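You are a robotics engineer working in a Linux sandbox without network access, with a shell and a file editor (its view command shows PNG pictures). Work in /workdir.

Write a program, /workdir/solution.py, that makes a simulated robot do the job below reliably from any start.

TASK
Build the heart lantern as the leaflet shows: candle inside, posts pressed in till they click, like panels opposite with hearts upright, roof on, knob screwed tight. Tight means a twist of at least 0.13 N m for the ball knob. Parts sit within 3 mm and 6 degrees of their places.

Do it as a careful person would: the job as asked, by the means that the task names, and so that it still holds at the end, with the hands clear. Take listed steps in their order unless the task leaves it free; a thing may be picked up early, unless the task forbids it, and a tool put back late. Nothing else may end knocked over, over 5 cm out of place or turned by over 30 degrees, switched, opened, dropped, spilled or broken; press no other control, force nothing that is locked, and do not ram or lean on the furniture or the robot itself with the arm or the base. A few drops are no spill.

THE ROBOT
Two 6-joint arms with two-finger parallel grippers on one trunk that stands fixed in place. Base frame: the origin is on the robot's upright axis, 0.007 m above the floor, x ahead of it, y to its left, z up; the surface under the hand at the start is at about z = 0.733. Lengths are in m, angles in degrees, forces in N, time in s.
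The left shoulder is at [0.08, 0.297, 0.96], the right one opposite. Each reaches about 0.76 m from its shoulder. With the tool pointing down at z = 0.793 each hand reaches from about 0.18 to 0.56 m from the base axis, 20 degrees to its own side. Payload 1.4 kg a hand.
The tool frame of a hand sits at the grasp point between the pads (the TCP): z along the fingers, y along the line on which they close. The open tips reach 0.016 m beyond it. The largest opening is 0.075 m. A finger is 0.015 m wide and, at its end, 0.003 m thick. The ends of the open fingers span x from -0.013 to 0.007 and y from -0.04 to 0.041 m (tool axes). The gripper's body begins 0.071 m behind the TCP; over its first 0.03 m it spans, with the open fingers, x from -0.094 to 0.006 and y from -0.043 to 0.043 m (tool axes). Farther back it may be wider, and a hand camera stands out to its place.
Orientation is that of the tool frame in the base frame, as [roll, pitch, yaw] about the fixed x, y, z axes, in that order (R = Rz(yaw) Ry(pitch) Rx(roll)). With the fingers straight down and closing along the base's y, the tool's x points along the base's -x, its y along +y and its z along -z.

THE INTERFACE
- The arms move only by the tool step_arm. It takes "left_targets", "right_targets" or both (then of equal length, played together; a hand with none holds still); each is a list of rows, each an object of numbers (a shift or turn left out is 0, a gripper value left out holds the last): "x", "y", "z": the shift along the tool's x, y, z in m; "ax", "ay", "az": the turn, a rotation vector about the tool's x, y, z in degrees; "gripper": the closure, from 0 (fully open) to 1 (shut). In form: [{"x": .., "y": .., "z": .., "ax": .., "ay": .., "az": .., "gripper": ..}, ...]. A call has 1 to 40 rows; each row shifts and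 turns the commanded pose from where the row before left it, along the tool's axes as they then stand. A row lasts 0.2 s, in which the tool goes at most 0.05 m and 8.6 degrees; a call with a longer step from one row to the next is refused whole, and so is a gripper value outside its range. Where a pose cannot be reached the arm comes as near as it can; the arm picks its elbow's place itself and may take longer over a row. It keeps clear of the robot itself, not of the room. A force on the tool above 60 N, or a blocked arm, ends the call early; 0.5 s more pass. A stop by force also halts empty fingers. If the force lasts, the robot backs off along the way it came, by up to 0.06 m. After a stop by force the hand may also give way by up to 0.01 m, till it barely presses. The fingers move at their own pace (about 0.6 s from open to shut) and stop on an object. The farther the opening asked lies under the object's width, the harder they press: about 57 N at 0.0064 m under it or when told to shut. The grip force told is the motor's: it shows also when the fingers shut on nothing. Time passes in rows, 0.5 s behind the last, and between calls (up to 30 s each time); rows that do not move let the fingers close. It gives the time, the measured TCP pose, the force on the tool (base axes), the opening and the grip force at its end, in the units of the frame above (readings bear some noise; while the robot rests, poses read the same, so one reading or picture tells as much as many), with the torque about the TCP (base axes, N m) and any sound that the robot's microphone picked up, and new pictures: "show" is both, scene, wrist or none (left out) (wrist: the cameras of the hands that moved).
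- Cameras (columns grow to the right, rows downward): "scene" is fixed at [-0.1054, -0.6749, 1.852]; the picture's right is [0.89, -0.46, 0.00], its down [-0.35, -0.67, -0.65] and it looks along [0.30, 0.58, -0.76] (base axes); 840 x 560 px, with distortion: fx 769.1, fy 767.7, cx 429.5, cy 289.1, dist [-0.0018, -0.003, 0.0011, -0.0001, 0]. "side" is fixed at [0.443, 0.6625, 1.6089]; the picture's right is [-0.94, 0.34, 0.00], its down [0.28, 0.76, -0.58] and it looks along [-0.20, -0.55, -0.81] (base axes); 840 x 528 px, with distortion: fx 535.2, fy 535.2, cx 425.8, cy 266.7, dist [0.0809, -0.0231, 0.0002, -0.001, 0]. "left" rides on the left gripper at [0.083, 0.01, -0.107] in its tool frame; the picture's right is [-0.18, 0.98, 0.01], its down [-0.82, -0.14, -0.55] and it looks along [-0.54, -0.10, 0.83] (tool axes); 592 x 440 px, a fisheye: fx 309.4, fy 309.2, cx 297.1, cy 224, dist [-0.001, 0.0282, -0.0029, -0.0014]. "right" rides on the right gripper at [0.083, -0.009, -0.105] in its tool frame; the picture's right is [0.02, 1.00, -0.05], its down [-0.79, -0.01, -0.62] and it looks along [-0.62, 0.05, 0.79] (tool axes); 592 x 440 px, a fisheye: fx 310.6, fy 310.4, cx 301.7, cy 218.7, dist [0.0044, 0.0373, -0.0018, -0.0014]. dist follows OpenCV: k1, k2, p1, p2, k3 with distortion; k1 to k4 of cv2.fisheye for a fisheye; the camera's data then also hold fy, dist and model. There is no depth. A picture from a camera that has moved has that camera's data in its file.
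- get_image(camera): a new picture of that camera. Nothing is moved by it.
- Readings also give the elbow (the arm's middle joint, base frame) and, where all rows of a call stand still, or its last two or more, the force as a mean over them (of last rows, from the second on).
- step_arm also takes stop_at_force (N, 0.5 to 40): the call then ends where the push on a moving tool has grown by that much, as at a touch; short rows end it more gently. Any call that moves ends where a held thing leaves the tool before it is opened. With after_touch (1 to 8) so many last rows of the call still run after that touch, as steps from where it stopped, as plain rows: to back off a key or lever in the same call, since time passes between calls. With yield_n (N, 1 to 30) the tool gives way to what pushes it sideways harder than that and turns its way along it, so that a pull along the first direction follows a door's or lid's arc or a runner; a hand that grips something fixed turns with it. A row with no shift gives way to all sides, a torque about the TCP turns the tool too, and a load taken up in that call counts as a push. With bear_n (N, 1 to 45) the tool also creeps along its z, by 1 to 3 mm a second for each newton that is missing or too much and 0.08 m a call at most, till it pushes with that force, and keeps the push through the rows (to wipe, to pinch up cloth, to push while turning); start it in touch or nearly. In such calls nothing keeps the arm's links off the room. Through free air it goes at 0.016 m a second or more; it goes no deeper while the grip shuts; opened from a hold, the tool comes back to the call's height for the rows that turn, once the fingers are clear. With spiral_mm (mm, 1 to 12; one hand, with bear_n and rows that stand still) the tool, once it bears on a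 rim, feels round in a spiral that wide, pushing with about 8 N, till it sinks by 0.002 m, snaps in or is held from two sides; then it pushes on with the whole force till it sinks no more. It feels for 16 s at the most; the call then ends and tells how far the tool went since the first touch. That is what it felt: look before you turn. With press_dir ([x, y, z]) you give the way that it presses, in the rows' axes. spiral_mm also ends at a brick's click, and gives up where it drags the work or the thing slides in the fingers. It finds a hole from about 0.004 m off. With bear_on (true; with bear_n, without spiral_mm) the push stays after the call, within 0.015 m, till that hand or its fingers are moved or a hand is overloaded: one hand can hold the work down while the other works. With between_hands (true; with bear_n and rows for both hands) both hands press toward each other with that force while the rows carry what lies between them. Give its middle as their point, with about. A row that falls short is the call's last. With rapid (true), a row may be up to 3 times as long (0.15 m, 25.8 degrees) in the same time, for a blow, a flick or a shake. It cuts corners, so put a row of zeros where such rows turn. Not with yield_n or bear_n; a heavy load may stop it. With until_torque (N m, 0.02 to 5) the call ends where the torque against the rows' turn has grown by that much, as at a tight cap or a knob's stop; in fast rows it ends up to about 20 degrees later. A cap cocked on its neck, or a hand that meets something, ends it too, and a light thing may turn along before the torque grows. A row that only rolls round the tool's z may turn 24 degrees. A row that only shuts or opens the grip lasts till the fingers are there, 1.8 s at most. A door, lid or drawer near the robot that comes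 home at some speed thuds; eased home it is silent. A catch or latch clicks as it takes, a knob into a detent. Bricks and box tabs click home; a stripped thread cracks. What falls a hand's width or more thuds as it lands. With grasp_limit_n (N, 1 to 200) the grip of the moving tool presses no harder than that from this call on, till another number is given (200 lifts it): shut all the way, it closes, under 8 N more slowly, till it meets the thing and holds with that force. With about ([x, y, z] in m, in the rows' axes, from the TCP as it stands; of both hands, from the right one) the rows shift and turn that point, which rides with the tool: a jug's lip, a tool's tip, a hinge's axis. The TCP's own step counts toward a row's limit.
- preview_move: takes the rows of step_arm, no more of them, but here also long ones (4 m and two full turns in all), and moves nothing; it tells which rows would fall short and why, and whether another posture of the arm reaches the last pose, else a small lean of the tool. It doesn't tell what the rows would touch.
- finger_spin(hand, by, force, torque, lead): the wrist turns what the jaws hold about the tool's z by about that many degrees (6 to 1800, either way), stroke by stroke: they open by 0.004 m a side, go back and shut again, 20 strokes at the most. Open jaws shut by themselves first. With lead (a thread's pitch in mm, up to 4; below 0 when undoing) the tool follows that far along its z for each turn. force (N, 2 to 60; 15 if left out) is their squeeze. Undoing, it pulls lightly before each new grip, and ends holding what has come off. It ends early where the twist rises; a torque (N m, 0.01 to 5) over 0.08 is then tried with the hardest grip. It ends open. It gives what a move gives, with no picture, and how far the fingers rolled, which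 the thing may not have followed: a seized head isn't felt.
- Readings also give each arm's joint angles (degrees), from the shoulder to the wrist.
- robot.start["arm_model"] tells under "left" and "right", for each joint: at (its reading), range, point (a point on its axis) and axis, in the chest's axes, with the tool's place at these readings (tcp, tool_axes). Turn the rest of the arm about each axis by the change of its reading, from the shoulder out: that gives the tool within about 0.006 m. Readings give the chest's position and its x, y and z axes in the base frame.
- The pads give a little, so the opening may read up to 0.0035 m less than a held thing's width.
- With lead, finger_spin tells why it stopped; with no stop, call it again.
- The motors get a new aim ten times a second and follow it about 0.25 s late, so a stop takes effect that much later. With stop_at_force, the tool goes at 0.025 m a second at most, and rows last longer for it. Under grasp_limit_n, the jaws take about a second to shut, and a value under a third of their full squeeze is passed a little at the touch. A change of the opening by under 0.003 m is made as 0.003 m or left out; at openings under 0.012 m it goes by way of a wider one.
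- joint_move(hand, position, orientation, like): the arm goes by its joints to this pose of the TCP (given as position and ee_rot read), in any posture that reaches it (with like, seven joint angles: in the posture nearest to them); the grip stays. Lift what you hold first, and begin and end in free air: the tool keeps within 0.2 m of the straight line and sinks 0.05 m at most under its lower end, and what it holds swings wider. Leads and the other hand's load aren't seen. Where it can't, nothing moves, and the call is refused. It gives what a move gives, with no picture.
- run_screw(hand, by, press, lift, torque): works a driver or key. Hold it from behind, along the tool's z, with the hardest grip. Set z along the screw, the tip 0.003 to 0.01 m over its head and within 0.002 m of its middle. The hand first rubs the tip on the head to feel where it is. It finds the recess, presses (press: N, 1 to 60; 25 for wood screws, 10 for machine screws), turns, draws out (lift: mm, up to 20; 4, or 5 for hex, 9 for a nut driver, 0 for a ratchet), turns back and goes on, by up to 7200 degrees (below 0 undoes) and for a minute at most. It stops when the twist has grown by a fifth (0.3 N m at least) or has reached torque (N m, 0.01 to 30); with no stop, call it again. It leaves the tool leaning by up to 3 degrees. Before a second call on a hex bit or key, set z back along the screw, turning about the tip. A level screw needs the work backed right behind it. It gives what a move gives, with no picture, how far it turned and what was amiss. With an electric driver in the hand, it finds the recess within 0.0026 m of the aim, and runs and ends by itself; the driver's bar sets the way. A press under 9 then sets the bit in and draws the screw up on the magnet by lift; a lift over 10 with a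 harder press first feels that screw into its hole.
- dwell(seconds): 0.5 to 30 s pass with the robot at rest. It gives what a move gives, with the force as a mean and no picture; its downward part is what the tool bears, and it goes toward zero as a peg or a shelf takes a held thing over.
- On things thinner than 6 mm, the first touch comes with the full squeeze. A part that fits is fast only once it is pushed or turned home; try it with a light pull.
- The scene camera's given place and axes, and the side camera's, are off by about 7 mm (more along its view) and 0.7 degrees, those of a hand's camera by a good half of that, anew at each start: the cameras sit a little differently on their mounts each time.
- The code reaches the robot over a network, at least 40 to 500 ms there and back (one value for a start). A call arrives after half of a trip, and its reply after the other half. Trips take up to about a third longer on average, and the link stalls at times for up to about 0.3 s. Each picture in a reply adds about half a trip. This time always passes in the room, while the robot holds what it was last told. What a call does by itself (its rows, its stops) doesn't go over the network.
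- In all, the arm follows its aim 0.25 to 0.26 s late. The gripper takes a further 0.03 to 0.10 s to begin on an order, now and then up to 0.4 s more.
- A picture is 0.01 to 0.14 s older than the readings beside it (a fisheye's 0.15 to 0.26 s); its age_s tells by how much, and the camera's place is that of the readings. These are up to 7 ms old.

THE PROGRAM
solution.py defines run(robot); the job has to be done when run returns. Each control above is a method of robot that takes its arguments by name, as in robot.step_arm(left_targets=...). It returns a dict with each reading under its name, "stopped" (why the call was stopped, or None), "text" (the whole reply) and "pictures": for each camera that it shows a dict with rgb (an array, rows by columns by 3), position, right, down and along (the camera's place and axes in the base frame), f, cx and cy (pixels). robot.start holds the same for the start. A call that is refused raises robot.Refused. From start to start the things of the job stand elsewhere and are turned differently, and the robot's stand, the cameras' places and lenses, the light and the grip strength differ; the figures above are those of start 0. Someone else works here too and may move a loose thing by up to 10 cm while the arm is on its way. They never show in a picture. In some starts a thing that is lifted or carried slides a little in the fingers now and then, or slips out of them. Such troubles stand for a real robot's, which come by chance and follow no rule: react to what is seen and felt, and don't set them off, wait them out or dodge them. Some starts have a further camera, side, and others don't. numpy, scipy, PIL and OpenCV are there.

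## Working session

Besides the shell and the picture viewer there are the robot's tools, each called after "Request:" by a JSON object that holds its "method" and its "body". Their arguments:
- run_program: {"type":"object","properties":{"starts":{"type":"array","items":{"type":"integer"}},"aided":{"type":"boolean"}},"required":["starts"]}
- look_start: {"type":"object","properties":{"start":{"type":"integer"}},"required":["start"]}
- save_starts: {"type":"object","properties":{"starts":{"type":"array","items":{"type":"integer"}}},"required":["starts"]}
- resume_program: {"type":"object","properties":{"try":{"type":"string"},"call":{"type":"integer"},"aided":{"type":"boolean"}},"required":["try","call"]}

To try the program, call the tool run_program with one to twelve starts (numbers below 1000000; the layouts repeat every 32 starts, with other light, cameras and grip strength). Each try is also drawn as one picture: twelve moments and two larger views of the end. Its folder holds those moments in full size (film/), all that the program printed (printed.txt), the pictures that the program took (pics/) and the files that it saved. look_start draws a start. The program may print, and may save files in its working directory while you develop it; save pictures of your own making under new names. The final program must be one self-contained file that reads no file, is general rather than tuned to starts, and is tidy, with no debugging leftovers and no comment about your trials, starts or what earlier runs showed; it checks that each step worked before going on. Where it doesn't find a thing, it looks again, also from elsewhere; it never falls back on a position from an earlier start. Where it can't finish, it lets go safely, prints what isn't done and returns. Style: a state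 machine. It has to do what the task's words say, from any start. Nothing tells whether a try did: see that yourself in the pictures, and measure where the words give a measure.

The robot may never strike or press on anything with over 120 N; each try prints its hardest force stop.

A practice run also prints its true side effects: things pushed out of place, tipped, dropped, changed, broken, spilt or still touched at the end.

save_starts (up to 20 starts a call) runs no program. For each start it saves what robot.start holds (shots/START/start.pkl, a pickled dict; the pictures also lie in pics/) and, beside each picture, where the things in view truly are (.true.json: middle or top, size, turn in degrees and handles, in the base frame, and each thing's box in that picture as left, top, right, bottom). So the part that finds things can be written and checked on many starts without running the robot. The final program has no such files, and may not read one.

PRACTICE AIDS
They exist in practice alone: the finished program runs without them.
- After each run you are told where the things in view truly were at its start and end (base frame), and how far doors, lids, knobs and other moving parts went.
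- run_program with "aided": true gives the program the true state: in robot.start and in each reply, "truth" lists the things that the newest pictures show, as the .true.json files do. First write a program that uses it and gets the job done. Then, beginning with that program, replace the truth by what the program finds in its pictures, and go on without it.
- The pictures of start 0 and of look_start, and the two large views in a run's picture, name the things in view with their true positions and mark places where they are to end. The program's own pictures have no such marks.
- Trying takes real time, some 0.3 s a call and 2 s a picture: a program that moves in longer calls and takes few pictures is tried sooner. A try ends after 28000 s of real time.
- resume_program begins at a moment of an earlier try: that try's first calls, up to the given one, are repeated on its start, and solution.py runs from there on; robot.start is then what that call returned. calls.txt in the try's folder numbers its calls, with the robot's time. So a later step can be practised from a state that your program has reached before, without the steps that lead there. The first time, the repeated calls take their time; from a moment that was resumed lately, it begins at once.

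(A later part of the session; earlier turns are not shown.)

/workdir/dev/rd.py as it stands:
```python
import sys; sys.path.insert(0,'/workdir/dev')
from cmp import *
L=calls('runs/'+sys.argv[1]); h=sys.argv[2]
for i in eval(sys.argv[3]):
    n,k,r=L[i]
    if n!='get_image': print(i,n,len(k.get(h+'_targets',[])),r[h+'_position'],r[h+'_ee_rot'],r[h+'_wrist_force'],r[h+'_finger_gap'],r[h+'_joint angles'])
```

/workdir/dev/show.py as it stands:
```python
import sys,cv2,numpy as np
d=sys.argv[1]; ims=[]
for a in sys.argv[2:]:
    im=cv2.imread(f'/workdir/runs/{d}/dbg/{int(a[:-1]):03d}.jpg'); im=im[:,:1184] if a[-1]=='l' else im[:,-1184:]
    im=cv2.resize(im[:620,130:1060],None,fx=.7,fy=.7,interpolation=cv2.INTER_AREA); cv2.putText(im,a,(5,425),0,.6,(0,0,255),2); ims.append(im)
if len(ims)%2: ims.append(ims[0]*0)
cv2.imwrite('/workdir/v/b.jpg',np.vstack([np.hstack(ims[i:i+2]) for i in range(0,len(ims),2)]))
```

```bash
cd /workdir; G="INJECT\|lying\|RAISING\|ONBASE\|SETBACK\|CONFIRM\|RIGHTING\|HOLE"; echo == 3024; awk '/INJECT/{f=1} f' runs/044_start3024/dbg.txt | grep "$G\|SITS" | head -16 | cut -c1-130; echo == 3018; awk '/INJECT/{f=1} f' runs/044_start3018/dbg.txt | grep "$G\|MISSING" | grep -v CONFIRM| head -22 | cut -c1-130; echo == 3023; awk '/INJECT knob/{f=1} f' runs/044_start3023/dbg.txt | grep "$G\|gap\|slip\|PLAN\|STOP" | grep -v CONFIRM| head -22 | cut -c1-110; echo == 3022; grep -B9 "did not close" runs/044_start3022/dbg.txt | cut -c1-130
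```

```text
== 3024
513 INJECT roof 22 23 [410.85 83.3 941.95]
517 SETBACK injected drop
573 CONFIRM ba51 ca*9 po*58 po*55 po*47 po*40 pi*39 gr*34 pi*36 gr*20 kn98 po93 pa87
573 ONBASE 0.09
573 ONBASE 0.37
573 ONBASE 0.74
573    lying candle [0.23, 0.27, 0.35] [388. 67. 809.] 89
573    SITS [9.45 1.71 8.31 -1.13 6.13 -0.1]
573    SITS [-1.22 -0.68 -0.12 0.08 0.01 0.09]
573 RAISING candle right [0.35 -0.11 0.76] lean 0 tilt 15 -10.0 -10.0
573 SETBACK no arm can bring the candle to its place
629 CONFIRM ba80 ca84 po*85 po*78 po*72 po*82 pi*87 gr*96 pi*97 gr*61 ro*76 kn94 po99 pa94
629    SITS [9.57 1.66 8.4 -1.22 5.93 -0.16]
629 RAISING candle right [0.35 -0.11 0.76] lean 0 tilt 15 -10.0 -10.0
629 SETBACK no arm can bring the candle to its place
685 CONFIRM ba84 ca96 po*87 po*79 po*83 po*87 pi*95 gr*96 pi*98 gr*71 ro*80 kn95 po99 pa94
== 3018
69 INJECT candle 10 13 [433.64 228.43 797.98]
73 SETBACK injected drop
130 ONBASE 0.13
130    lying candle [0.41, 0.71, 0.72] [439. 213. 806.] 2
207   look candle [0.31 0.33 0.13 12.] [-1.7 13.9 1. 0.5 0.2 -0.2] al [0.63 0] [0.91 0] MISSING
207 SETBACK the candle is not where it was
264 ONBASE 0.1
264    lying candle [0.15, 0.2, 0.74] [275. 105. 806.] 2
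305   look candle [0.3 0.18 0.09 12.] [-17. 1.1 2.5 -0.1 0.6 13.5] al [0.69 0] [0.9 0] MISSING
305 SETBACK the candle is not where it was
362 ONBASE 0.1
362    lying candle [0.16, 0.26, 0.78] [357. 175. 806.] 1
403   look candle [0.21 0.19 0.08 12.] [-3.1 12.2 1.6 -0.2 -0.2 4.] al [0.58 0.14] [0.9 0] MISSING
403 SETBACK the candle is not where it was
460 ONBASE 0.14
460    lying candle [0.18, 0.75, 0.76] [462. 156. 806.] 1
514 INJECT post 9 15 [608.22 136.14 794.58]
518 SETBACK injected drop
575 ONBASE 0.16
575    lying post [0.29, 0.59, 0.27] [546. 118. 752.] 88
575 RAISING post left [0.33 0.08 0.75] lean 90 tilt 80 -3.12 -5.02
611 RAISING post left [0.57 -0.03 0.75] lean 0 tilt 55 -1.96 -1.96
== 3023
570 INJECT knob 16 24 [374.4 25.68 1007.52]
574 SETBACK injected drop
630 ONBASE 0.08
630 PLAN knob right seat 0 tilt 50 -0.44
642    slip [0.3 -1. -1.1 0.2 -0.1 -0.1]
643    gap 0.0281 30.0 56.7
661 HOLE [0 0 1.] [0.07 0.54 -0.84] 147.0 0.97
661 RIGHTING right [0.35 -0.11] tilt 50 35 [-0.21 0.79 -0.57] -4.29
662 STOP stopped in row 14 (right hand): the held thing left the tool; the commanded pose is now the measured 
664 SETBACK the right arm was stopped: stopped in row 14 (right hand): the held thing left the tool; the comma
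721 ONBASE 0.06
721 PLAN knob left seat 0 tilt 25 -0.05
732    slip [-0.3 0.9 0.8 -0.1 -0.1 0]
733    gap 0.0281 30.0 56.8
751 HOLE [0 0 1.] [0.2 -0.69 0.7] 46.0 0.4
751 RIGHTING left [0.36 -0.12] tilt 25 25 [0.01 -0.72 0.7] -1.53
770 RIGHTING right [0.35 -0.12] tilt 35 10 [-0.02 -0.01 1.] -0.04
781    slip [0.7 -0.2 -0.9 0 -0.2 0.4]
782    gap 0.0283 30.0 56.9
800 HOLE [0.2 -0.69 0.69] [0.04 -0.54 0.84] 33.0 1.55
800 RIGHTING right [0.35 -0.12] tilt 35 5 [-0.04 0.1 0.99] -0.2
819 PLAN knob left seat 0 tilt 15 -0.0
== 3022
682   look knob [0.38 0.96 0.71 4.] [4. 1.1 -4.2 0 0 0] al [0.81 0.22] [0.63 0.18] 
682    slip [20.1 -0.3 11.2 0.6 3.3 0.1]
688    approach [-17. 1.2 -21.1 0.1 4.2 0]
691   look knob [0.96 0] [-1.3 0.3 0.1 0 0 0] al [0.81 0.19] [0.62 0.27] 
691    slip [26.5 -1.3 6. 0.4 4.1 -0.2]
697    approach [-19. 1.4 -17.3 0.3 4.8 0.2]
700   look knob [1. 0] [-0.4 -0.1 0.4 0 0 0] al [0.81 0.18] [0.72 0.19] 
700    slip [25. -0.4 1.3 0.3 4.8 -0.4]
701    gap 0.0 29.8 43.0
701 SETBACK the fingers did not close on the knob
```

```bash
cd /workdir && export OMP_NUM_THREADS=1; awk '$1>=560 && $1<=682' runs/044_start3022/dbg.txt | grep -v STATE | cut -c1-150 | tail -22; python3 dev/rd.py 044_start3022 right "range(666,681)" | cut -c1-170; python3 dev/show.py 044_start3022 673r 682r 2>&1 | tail -1; ls runs/044_start3022/dbg | awk '$1+0>660 && $1+0<705' | tr '\n' ' '
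```

```text
575 SETBACK injected drop
576 DROPPED roof 0.0
631 CONFIRM ba84 ca*97 po*77 po*87 po*85 po*80 pi*85 gr*73 pi*83 gr*91 kn79 po76 pa94
631 ONBASE 0.1
631 SURVEY 0.994 []
631 PLAN roof right seat 0 tilt 15 -0.0
636   look roof [0.68 0.91 0.72 4.] [0.7 0.3 2.5 -0.2 -2.9 -0.1] al [0.81 0.15] [0.77 0.23] 
642   look roof [0.9 0] [0.1 -0.1 -0.2 0 0.1 0] al [0.81 0.15] [0.84 0] 
642    slip [0.2 -0.7 0.7 0.1 0 0.1]
643    gap 0.0352 35.8 56.0
647   look roof [0.89 0] [-0.1 -0.1 -0.1 0 -0.2 0] al [0.82 0.11] [0.81 0.08] 
652   look base [0.85 0] [0.3 0 0 0 0 0] roof [0.88 0] [0.1 0 -0.3 0 0 0] al [0.64 0] [0.75 0.13] 
657   look base [0.89 0] [-0.1 -0.2 0 0 0 0] roof [0.86 0] [0 0 0.1 0 0 0] al [0.69 0.12] [0.78 0] 
658    PECK [-1.3 -0.8 -7. -0.2 0.5 -0.1]
659    down [-0.6 0.8 -0.6 -0.2 0 0.3]
665   look base [0.89 0] [0 0.2 0 0 0 0] roof [0.89 0] [0.4 -0.3 0.7 0.1 -0.1 0] al [0.72 0] [0.85 0] 
665    SITS [0.05 0.28 -0.25 -0.08 -0.02 0.18]
667 PLAN knob right seat 0 tilt 30 -0.07
672   look knob [0.23 0.96 0.67 4.] [21.7 18.7 1.7 0 0 0] al [0.81 0.21] [0.58 0.2] 
679    approach [-14.3 1.7 -17.6 0.1 3.4 -0.2]
682   look knob [0.38 0.96 0.71 4.] [4. 1.1 -4.2 0 0 0] al [0.81 0.22] [0.63 0.18] 
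682    slip [20.1 -0.3 11.2 0.6 3.3 0.1]
666 step_arm 0 [0.428, -0.0628, 0.9952] [179.2, 19.3, -168.4] [-2.3, -1.3, -1.1] 0.0573 [33.2, 30.4, 0.0, 62.1, 69.1, 96.2, 20.4]
667 step_arm 20 [0.2609, -0.4293, 1.0208] [-178.3, 18.3, 150.7] [1.4, -0.6, 0.3] 0.0573 [-31.7, -13.8, 0.0, 107.0, 68.5, 91.0, -2.2]
668 step_arm 3 [0.261, -0.4283, 1.0206] [-178.3, 18.5, 150.6] [1.9, -1.4, 1.9] 0.0483 [-31.5, -14.0, 0.0, 107.2, 68.3, 91.1, -2.0]
669 step_arm 18 [0.5155, -0.3936, 0.8101] [-178.7, 33.8, 171.9] [0.4, -0.7, 0.0] 0.0483 [-11.6, 32.8, 0.0, 106.8, 6.5, 89.4, -2.9]
670 dwell 0 [0.5154, -0.3936, 0.81] [-178.7, 33.8, 171.9] [-1.1, -0.2, -0.2] 0.0483 [-11.6, 32.8, 0.0, 106.8, 6.5, 89.3, -2.9]
673 step_arm 4 [0.5385, -0.3718, 0.8122] [-178.6, 34.3, 172.4] [-3.1, -0.2, -0.2] 0.0483 [-8.1, 35.8, 0.0, 101.4, 8.6, 91.2, -0.4]
674 step_arm 6 [0.5488, -0.3734, 0.7863] [-178.7, 36.6, 172.4] [-1.7, -0.1, 5.0] 0.0483 [-8.2, 39.9, 0.0, 102.5, 1.1, 90.9, -0.5]
675 step_arm 15 [0.5503, -0.3729, 0.7864] [-179.0, 37.2, 172.3] [-2.5, 0.1, 4.8] 0.0483 [-8.2, 39.8, 0.0, 102.9, 0.1, 90.8, -0.3]
676 step_arm 15 [0.5509, -0.3735, 0.7861] [-179.3, 37.3, 172.0] [-2.2, 0.1, 5.3] 0.0483 [-8.3, 39.9, 0.0, 102.7, 0.1, 90.6, -0.2]
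677 step_arm 15 [0.5516, -0.3728, 0.7865] [-179.2, 37.2, 172.2] [-1.6, -0.1, 4.4] 0.0483 [-8.2, 40.1, 0.0, 102.4, 0.4, 90.6, -0.3]
678 step_arm 15 [0.5521, -0.3731, 0.7865] [-179.1, 37.4, 172.3] [0.1, -1.0, 5.6] 0.0483 [-8.2, 40.1, 0.0, 102.5, 0.0, 90.5, -0.4]
679 step_arm 15 [0.5528, -0.3731, 0.7864] [-179.3, 37.5, 172.3] [-3.5, -0.3, 4.3] 0.0483 [-8.3, 40.1, 0.0, 102.5, -0.1, 90.3, -0.5]
680 dwell 0 [0.5528, -0.3734, 0.7865] [-179.3, 37.5, 172.3] [-1.9, -0.3, 5.7] 0.0483 [-8.3, 40.1, 0.0, 102.5, -0.1, 90.3, -0.5]
TypeError: 'NoneType' object is not subscriptable
665.jpg 672.jpg 682.jpg 691.jpg 700.jpg 
```

```bash
cd /workdir && wc -l src/*.py && cat src/70_job.py
```

```text
    32 src/00_head.py
   110 src/10_geometry.py
   129 src/20_arm.py
   207 src/30_shapes.py
   212 src/40_vision.py
   466 src/50_world.py
   328 src/60_motion.py
   388 src/65_plan.py
   398 src/70_job.py
  2270 total
# ---------------------------------------------------------------- the job

# Where the left hand surveys the table from (the right one mirrors it): x, y, z, heading, tilt, roll.
LOOKOUTS = ((0.26, 0.30, 1.00, 0, 4, 0), (0.33, 0.42, 0.99, -40, 22, 15), (0.46, 0.30, 0.99, -15, 22, -25),
            (0.44, 0.16, 0.98, -60, 20, 35), (0.36, 0.03, 1.00, -35, 18, -30), (0.24, 0.06, 0.98, 10, 8, -35),
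            (0.27, 0.17, 1.03, -35, 12, 0), (0.27, 0.30, 1.00, -40, 28, 0))
# How the left hand holds the knob up to be looked at, and from where it looks at it in the other hand.
SHOWINGS = ((0.43, 0.01, 1.15, -38, 85, 90), (0.43, 0.01, 1.15, -90, 85, 0), (0.43, 0.01, 1.15, -38, 85, -90))
ONLOOK = (0.43, 0.09, 1.18, -80, 75, 0)
LOOKOUT_SCATTER = (0.03, 0.04, 0.01, 15, 5, 15)
# Twists as the wrist reads them, its friction included (N m): the knob runs freely below the first; it is
# tight at the last, or when it has taken more than the second over STRAINED_TURN degrees.
FREE_TWIST, FIRM_TWIST, TIGHT_TWIST = 0.15, 0.22, 0.31
STRAINED_TURN = 25
MOST_SETBACKS, MOST_STEPS = 10, 40
SINK = 2.5 * MM  # a part that sinks this far below the mouth of its place has gone in
STAGES = np.array([17, 50, 200]) * MM  # the depths at which it is checked on its way down


class Job:
    """The state machine: each state is a method that does one stage of the work and returns the next state."""

    def __init__(self, robot):
        self.arms = [Arm(name, robot.start) for name in ("left", "right")]
        self.world = World(self.arms)
        self.mover = Mover(robot, self.world)
        self.planner = Planner(self.world, self.mover)
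        self.step = self.stroke = None
        self.strokes = self.strained = 0
        self.knob_rolled = False
        self.setbacks = []
        self.handled = []

    def tour(self):
        """Pictures of the whole table from the free hands; after a setback they are taken from elsewhere."""
        world, moments = self.world, []
        self.mover.rest_both(max(self.arms, key=lambda arm: arm.reading[1, 3] * arm.side))
        self.mover.slacken()
        for arm in self.arms:
            for lookout in () if world.load(arm) else LOOKOUTS:
                tool = arm.stance(*(lookout + RANDOM.uniform(-1, 1, 6) * LOOKOUT_SCATTER * bool(self.setbacks)))
                for height in (0, 0.08):
                    with contextlib.suppress(NoWay):
                        self.mover.travel(arm, raised(tool, height), TRAVEL_ROOM * bool(world.known()))
                        moments.append(self.mover.snapshot(arm))
                        break
            self.mover.rest(arm)
        return moments

    def review(self, moments):
        """Finds anew what is not where it was; a lost part that has been handled is looked for on the base first."""
        world = self.world
        world.confirm(moments)
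        for parts in (world.kind(*shapes) for shapes in ORDER):
            for part in parts:
                if part.pose is None and part in self.handled:
                    world.find_on_base(part, moments, self.planner.free_seats(parts))
        world.find_loose(moments, may_have_fallen=True)
        for part in self.undone():
            if part.holder is world.base:
                self.check_seat(part)

    def look(self, *parts):
        """Looks with both hand cameras; the parts and what they stand on have to be about where they were."""
        watched = {}
        for part in [part.holder for part in parts if isinstance(part.holder, Part)] + list(parts):
            turns = part.shape is not KNOB
            if part.holder in self.arms:
                watched[part] = spread((1, 0.1, 1), np.multiply((0.1, 1, 0.1), turns), -part.pose[:3, 3])
            elif part.shape in CARRIERS:
                watched[part] = spread((1.5, 1.5, 0.1), (0.01, 0.01, 1))
            else:
                watched[part] = spread((0.5 if part.holder else 1) * np.array([1, 1, 0.5]),
                                       (part.shape.wobble, part.shape.wobble, 1.5 * turns))
        missing = self.world.update(self.mover.snapshot(*self.arms), watched)
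        if missing:
            raise Setback(f"the {missing[0].shape.name} is not where it was")

    def look_at_work(self):
        self.look(*[self.world.base] * (self.step.place.seat is not None), self.step.part)

    def holds(self, arm, part):
        return -2.8 < arm.gap / MM - HANDLING[part.shape].width * self.world.scale < 2

    def shut(self, arm, part):
        self.mover.grip(arm, 0)
        say('   gap', arm.gap, round(HANDLING[part.shape].width * self.world.scale, 1), ROBOT.last[arm.name+'_finger_force'])
        if not self.holds(arm, part):
            raise Setback(f"the fingers did not close on the {part.shape.name}")

    def lower(self):
        """Lowers a part that has entered its place by stages; tells whether it follows."""
        step = self.step
        for height in np.unique(np.maximum(step.place.depth - STAGES, 0))[::-1]:
            self.mover.slide(step.part, step.goal(height), LIGHT_TOUCH)
            if height:
                self.look_at_work()
            say('   down', mmdeg(offset(step.goal(height), self.world.place(step.part))).round(1))
            if offset(step.goal(height), self.world.place(step.part))[2] > 4 * MM:
                return False
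        return True

    def check_seat(self, part):
        """A part on the base counts as seated only if it is seen to be down and level in one of its places."""
        middle = pose(Z * HANDLING[part.shape].grip * MM / 2)
        part.seat = None
        for place in self.planner.seats(part.shape):
            misses = offset(place.frame @ like_turns(part.shape) @ middle, part.pose @ middle)
            aside, above, tilt = length(misses[0, :2]), misses[0, 2], lean(part.pose)
            aside < 0.03 and say('   SITS', mmdeg(misses[length(misses[:, 3:]).argmin()]))
            down = above < 3 * MM and tilt < 6 and length(misses[:, 3:]).min() < 15 * DEG
            if aside < 7 * MM and (down or part.clicked()):
                part.seat = place.seat
                if part.shape in PANELS:
                    part.pose = place.frame

    def knob_gap(self):
        roof, knob = self.world.kind(ROOF, KNOB)
        return (inverse(roof.pose) @ knob.pose)[2, 3] - ROOF_TOP * self.world.scale * MM

    def undone(self):
        return [part for shapes in ORDER for part in self.world.kind(*shapes) if part.seat is None or not part.fast]

    def onward(self):
        """The state that goes on with a part in the hand."""
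        return self.show_knob if self.knob_rolled and self.undone() == self.world.kind(KNOB) else self.line_up

    # -- states

    def survey(self):
        world, moments = self.world, self.tour()
        if world.board is None:
            for arm in self.arms:
                calibrate_camera(arm, [moment.pictures[0] for moment in moments if moment.pictures[0].arm is arm])
            world.calibrate(moments)
            world.find_loose(moments)
        else:
            self.review(moments)
        knob, = world.kind(KNOB)
        if self.setbacks or knob.pose is None or world.board.distance(knob.pose[None, :3, 3]) > 4 * MM:
            self.knob_rolled = True
        say('SURVEY', round(self.world.scale, 3), [(p.shape.name, round(p.score, 2)) for p in self.world.parts[1:] if np.isscalar(p.score) and p.score < .5])
        return self.choose

    def choose(self):
        world, planner, undone = self.world, self.planner, self.undone()
        held = world.load(self.arms[0]) or world.load(self.arms[1])
        if not undone:
            return self.finish
        if len(self.setbacks) > MOST_SETBACKS or len(self.handled) > MOST_STEPS:
            self.step = held and planner.parking_step(held)
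            return self.line_up if self.step else self.finish
        for part in undone:
            if part.pose is None and (part.shape is not KNOB or part is undone[0]):
                raise Setback(f"the {part.shape.name} is not in sight")
        slack = next((part for part in undone if part.seat is not None), None)
        if held and self.step.place.seat is None:
            return self.line_up
        if slack and slack.shape is KNOB:
            return self.set_on
        step = planner.palm_step(slack) if slack else None
        if undone[0].shape is CANDLE and not held:
            step = planner.opening_step(self.handled.count(world.base) < 3)
        shapes, = (shapes for shapes in ORDER if (held or undone[0]).shape in shapes)
        lying = [part for part in world.kind(*shapes) if part.holder is None and lean(part.pose) > 45]
        if lying and not held and not slack:
            step = planner.raising_step(lying[0])
        self.step = step or planner.next_step(world.kind(*shapes))
        self.handled.append(self.step.part)
        return self.onward() if held else self.reach

    def reach(self):
        step, mover = self.step, self.mover
        mover.clicked = False
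        mover.grip(step.arm, step.opening)
        mover.travel(step.arm, step.source(step.hover))
        self.look(step.part)
        return self.take

    def take(self):
        step, mover, world = self.step, self.mover, self.world
        arm, part = step.arm, step.part
        mover.approach(arm, step.source(step.hover), 2 * MM)
        for _ in range(3):
            mover.approach(arm, step.source(), 1.2 * MM)
            self.look(part)
            slip = offset(pose(), inverse(world.hand(arm)) @ step.source())
            say('   slip', mmdeg(slip).round(1))
            if length(slip[:3] * (0.6, 1, 0.6)) < 2 * MM:
                break
        self.shut(arm, part)
        if step.handling is PALM:
            return self.press
        held, stand = nudged(pose(), slip * (1, 0, 1, 0, 1, 0)) @ inverse(step.grasp), part.holder
        turns = np.multiply((0.4, 1, 0.5), part.shape is not KNOB)
        world.put(part, held, spread((1, 0.4, 1), turns, -held[:3, 3]), arm)
        if part.shape is POST or stand is world.base:
            mover.slide(part, raised(world.place(part), step.clear))
        else:
            mover.lift(arm, step.clear)
        self.look(*filter(None, (stand, part)))
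        return self.onward()

    def show_knob(self):
        """Turns a knob that may have rolled before the other hand's camera, to see where its hole is."""
        mover, arm, knob, moments = self.mover, self.step.arm, self.step.part, []
        other = mover.other(arm)
        for showing in SHOWINGS:
            mover.travel(arm, arm.stance(*showing))
            if not moments:
                mover.travel(other, other.stance(*ONLOOK))
            moments.append(mover.snapshot(*self.arms))
        mover.rest(other)
        self.world.find_hole(knob, moments)
        self.step = self.planner.next_step([knob])
        return self.line_up

    def line_up(self):
        step, mover = self.step, self.mover
        depth = step.place.depth
        mover.travel(step.arm, step.tool(depth + HOVER))
        tools = step.tool(np.array([depth + HOVER, 0, depth]))
        if step.part.shape is KNOB:
            tools = np.r_[step.goal() @ turned(Z, (-30, -FIRST_STROKE)) @ inverse(step.part.pose), tools]
        mover.watch(step.arm, carry(step.goal(depth), step.corners), tools)
        self.look_at_work()
        mover.approach(step.arm, step.tool(depth + 8 * MM), 1.5 * MM, step.part.pose[:3, 3])
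        self.look_at_work()
        return self.insert if depth else self.set_down

    def insert(self):
        """Feels the part into its place. Where it does not go in, it is lined up anew, and in the end taken anew."""
        step, mover = self.step, self.mover
        part, depth, aside = step.part, step.place.depth, np.zeros(3)
        for _ in range(8):
            mover.slide(part, pose(aside) @ step.goal(depth - SINK), LIGHT_TOUCH)
            miss = offset(step.goal(depth), self.world.place(part))
            say('   PECK', mmdeg(miss).round(1))
            if miss[2] < -SINK and self.lower():
                fastenings = {} if step.place.seat is None else {POST: self.press, KNOB: self.start_thread}
                return fastenings.get(part.shape, self.release)
            aside[:2] -= 0.4 * miss[:2]
            mover.slide(part, step.goal(depth + 8 * MM))
            self.look_at_work()
        parking = step.place.seat is not None and self.planner.parking_step(part)
        if not parking:
            raise Setback(f"the {part.shape.name} does not go in")
        self.step = parking
        return self.line_up

    def set_down(self):
        self.mover.slide(self.step.part, self.step.goal(), LIGHT_TOUCH)
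        return self.release

    def press(self):
        """Presses a post down ever harder till it clicks, or till the arm can do no more and is stopped."""
        step, mover, world = self.step, self.mover, self.world
        arm, other, touch = step.arm, mover.other(step.arm), step.arm.reading
        force = 3
        with contextlib.suppress(Setback):
            while (not mover.clicked and force < step.handling.push
                   and mover.bearable(arm, touch, [force + 3], mover.arm_boxes(other, other.angles))):
                mover.follow(arm, world.command_for(arm, touch, force + np.arange(1, 4)))
                force += 3
                say('      ', force, arm.force, mmdeg(offset(touch, arm.reading)).round(1))
            if not mover.clicked and step.handling is PALM:
                mover.shake_along(arm, world.command_for(arm, touch, np.full(10, force - 2)), 0.8)
            say('   pressed', force, mover.clicked)
            mover.follow(arm, world.command_for(arm, touch, np.arange(force, 2, -3)))
        if not mover.clicked and step.handling is PALM:
            mover.shunned.append(step.source())
        return self.release

    def start_thread(self):
        step, world = self.step, self.world
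        tools = step.goal() @ turned(Z, -np.arange(0, FIRST_STROKE + 1, 3)) @ inverse(step.part.pose)
        self.mover.follow(step.arm, world.command_for(step.arm, world.reading_for(step.arm, tools), 1.5))
        return self.release

    def release(self):
        step, mover, world = self.step, self.mover, self.world
        arm, part = step.arm, step.part
        mover.follow(arm, [arm.reading] * 2)
        seated = step.place.seat is not None
        frame = step.goal() if seated and part.shape in RACKS else world.place(part)
        if part.shape in (BASE, KNOB):
            axis, middle = rotate(frame, part.axis), pose(Z * KNOB_MIDDLE * world.scale * MM)
            frame = (pose((*(frame @ middle)[:2, 3], (step.goal() @ middle)[2, 3])) @ inverse(middle)
                     @ turned(Z, heading(frame)))
            part.axis = axis @ frame[:3, :3] if axis[2] < np.cos(25 * DEG) else Z
        if seated:
            world.put(part, inverse(world.base.pose) @ frame, spread(1, part.shape is not KNOB), world.base)
        else:
            world.settle(part, frame)
        mover.grip(arm, step.opening)
        mover.lift(arm, step.hover + 0.01)
        part.fast |= part.shape is POST and mover.clicked
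        self.look_at_work()
        if seated:
            self.check_seat(part)
        if step.handling is PALM and part.seat is not None:
            part.fast |= part.pose[2, 3] < (BASE_TOP - TENON + 0.2) * world.scale * MM
        mover.rest_both(mover.other(arm))
        return self.choose

    def set_on(self):
        knob, = self.world.kind(KNOB)
        arm, grasp, sweep = self.stroke = self.planner.stroke(knob)
        frame, handling = self.world.place(knob), HANDLING[KNOB]
        self.mover.grip(arm, handling.opening(self.world.scale))
        self.mover.travel(arm, raised(frame @ grasp, handling.hover * MM))
        self.mover.watch(arm, carry(frame, compass(4) * 0.015), frame @ turned(Z, np.linspace(-sweep, 0, 7)) @ grasp)
        self.look(*self.world.kind(ROOF, KNOB))
        self.strokes = self.strained = 0
        return self.screw

    def screw(self):
        """One clockwise stroke of the knob. Near the end it goes in short strides and holds the lantern down."""
        mover, world = self.mover, self.world
        (arm, grasp, sweep), (roof, knob) = self.stroke, world.kind(ROOF, KNOB)

        def readings(angles):
            return world.reading_for(arm, world.place(knob) @ turned(Z, -np.asarray(angles)) @ grasp)

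        mover.approach(arm, world.place(knob) @ grasp, 1.5 * MM)
        self.look(roof, knob)
        say('   knob on roof', (inverse(roof.pose) @ knob.pose)[:3, 3] / world.scale / MM - Z * ROOF_TOP, 'base', heading(world.base.pose).round(1))
        mover.approach(arm, world.place(knob) @ grasp, 1 * MM)
        self.shut(arm, knob)
        free_pace = (15, 1.5) if self.knob_gap() > 2 * MM else (6, 4)
        angle, twist, tight = 0, 0, False
        say_twist()
        while angle < sweep and not tight:
            free = twist < FREE_TWIST
            stride, force = free_pace if free else (3, 5)
            way = np.linspace(angle, min(angle + stride, sweep), 4)
            mover.follow(arm, world.command_for(arm, readings(way[1:]), force))
            angle, twist = way[-1], abs(arm.torque[2])
            self.strained += np.ptp(way) * (twist > FIRM_TWIST and not free)
            tight = twist > TIGHT_TWIST or self.strained > STRAINED_TURN
            say_twist(arm.torque[2])
        say('   twist', *TWISTS)
        mover.follow(arm, [arm.reading] * 2)
        mover.grip(arm, HANDLING[KNOB].opening(world.scale))
        self.strokes += 1
        if tight:
            return self.inspect
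        if self.strokes * sweep > 3600:
            raise Setback("the knob turns but does not tighten")
        mover.follow(arm, readings(np.linspace(angle, 0, int(angle / 6) + 2)))
        return self.screw

    def inspect(self):
        """Looks whether the knob that has stopped turning is down on the roof."""
        mover, world = self.mover, self.world
        arm, (roof, knob) = self.stroke[0], world.kind(ROOF, KNOB)
        mover.lift(arm, HANDLING[KNOB].hover * MM)
        self.look(roof, knob)
        say('   knob on roof', (inverse(roof.pose) @ knob.pose)[:3, 3] / world.scale / MM - Z * ROOF_TOP, 'base', heading(world.base.pose).round(1))
        if self.knob_gap() > 3 * MM:
            raise Setback("the knob jams short of the roof")
        knob.fast = True
        mover.rest_both(mover.other(arm))
        return self.choose

    def recover(self):
        """Gets both hands up and clear, so that the table can be surveyed anew."""
        world, mover = self.world, self.mover
        world.surveyed = False
        for arm in self.arms:
            part = world.load(arm)
            if part and self.holds(arm, part) and not mover.clicked:
                mover.rise(arm)
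            else:
                part and say('DROPPED', part.shape.name, arm.gap)
                mover.let_go(arm)
        return self.survey

    def finish(self):
        """Leaves the hands empty and clear, and tells what is not done."""
        for stage, arm in itertools.product((self.mover.sink, self.mover.let_go, self.mover.rest_both), self.arms):
            with contextlib.suppress(Setback):
                stage(arm)
        for part in self.undone():
            print(f"Not done: the {part.shape.name} is not {'in its place' if part.seat is None else 'fast'}.")
        say('FINISH', len(self.undone()))


def run(robot):
    job = Job(robot)
    state = job.survey
    while state:
        try:
            state = state()
        except Setback as setback:
            print(f"Setback: {setback}.")
            job.setbacks.append(setback)
            state = job.recover if len(job.setbacks) <= MOST_SETBACKS + 3 else job.finish
```

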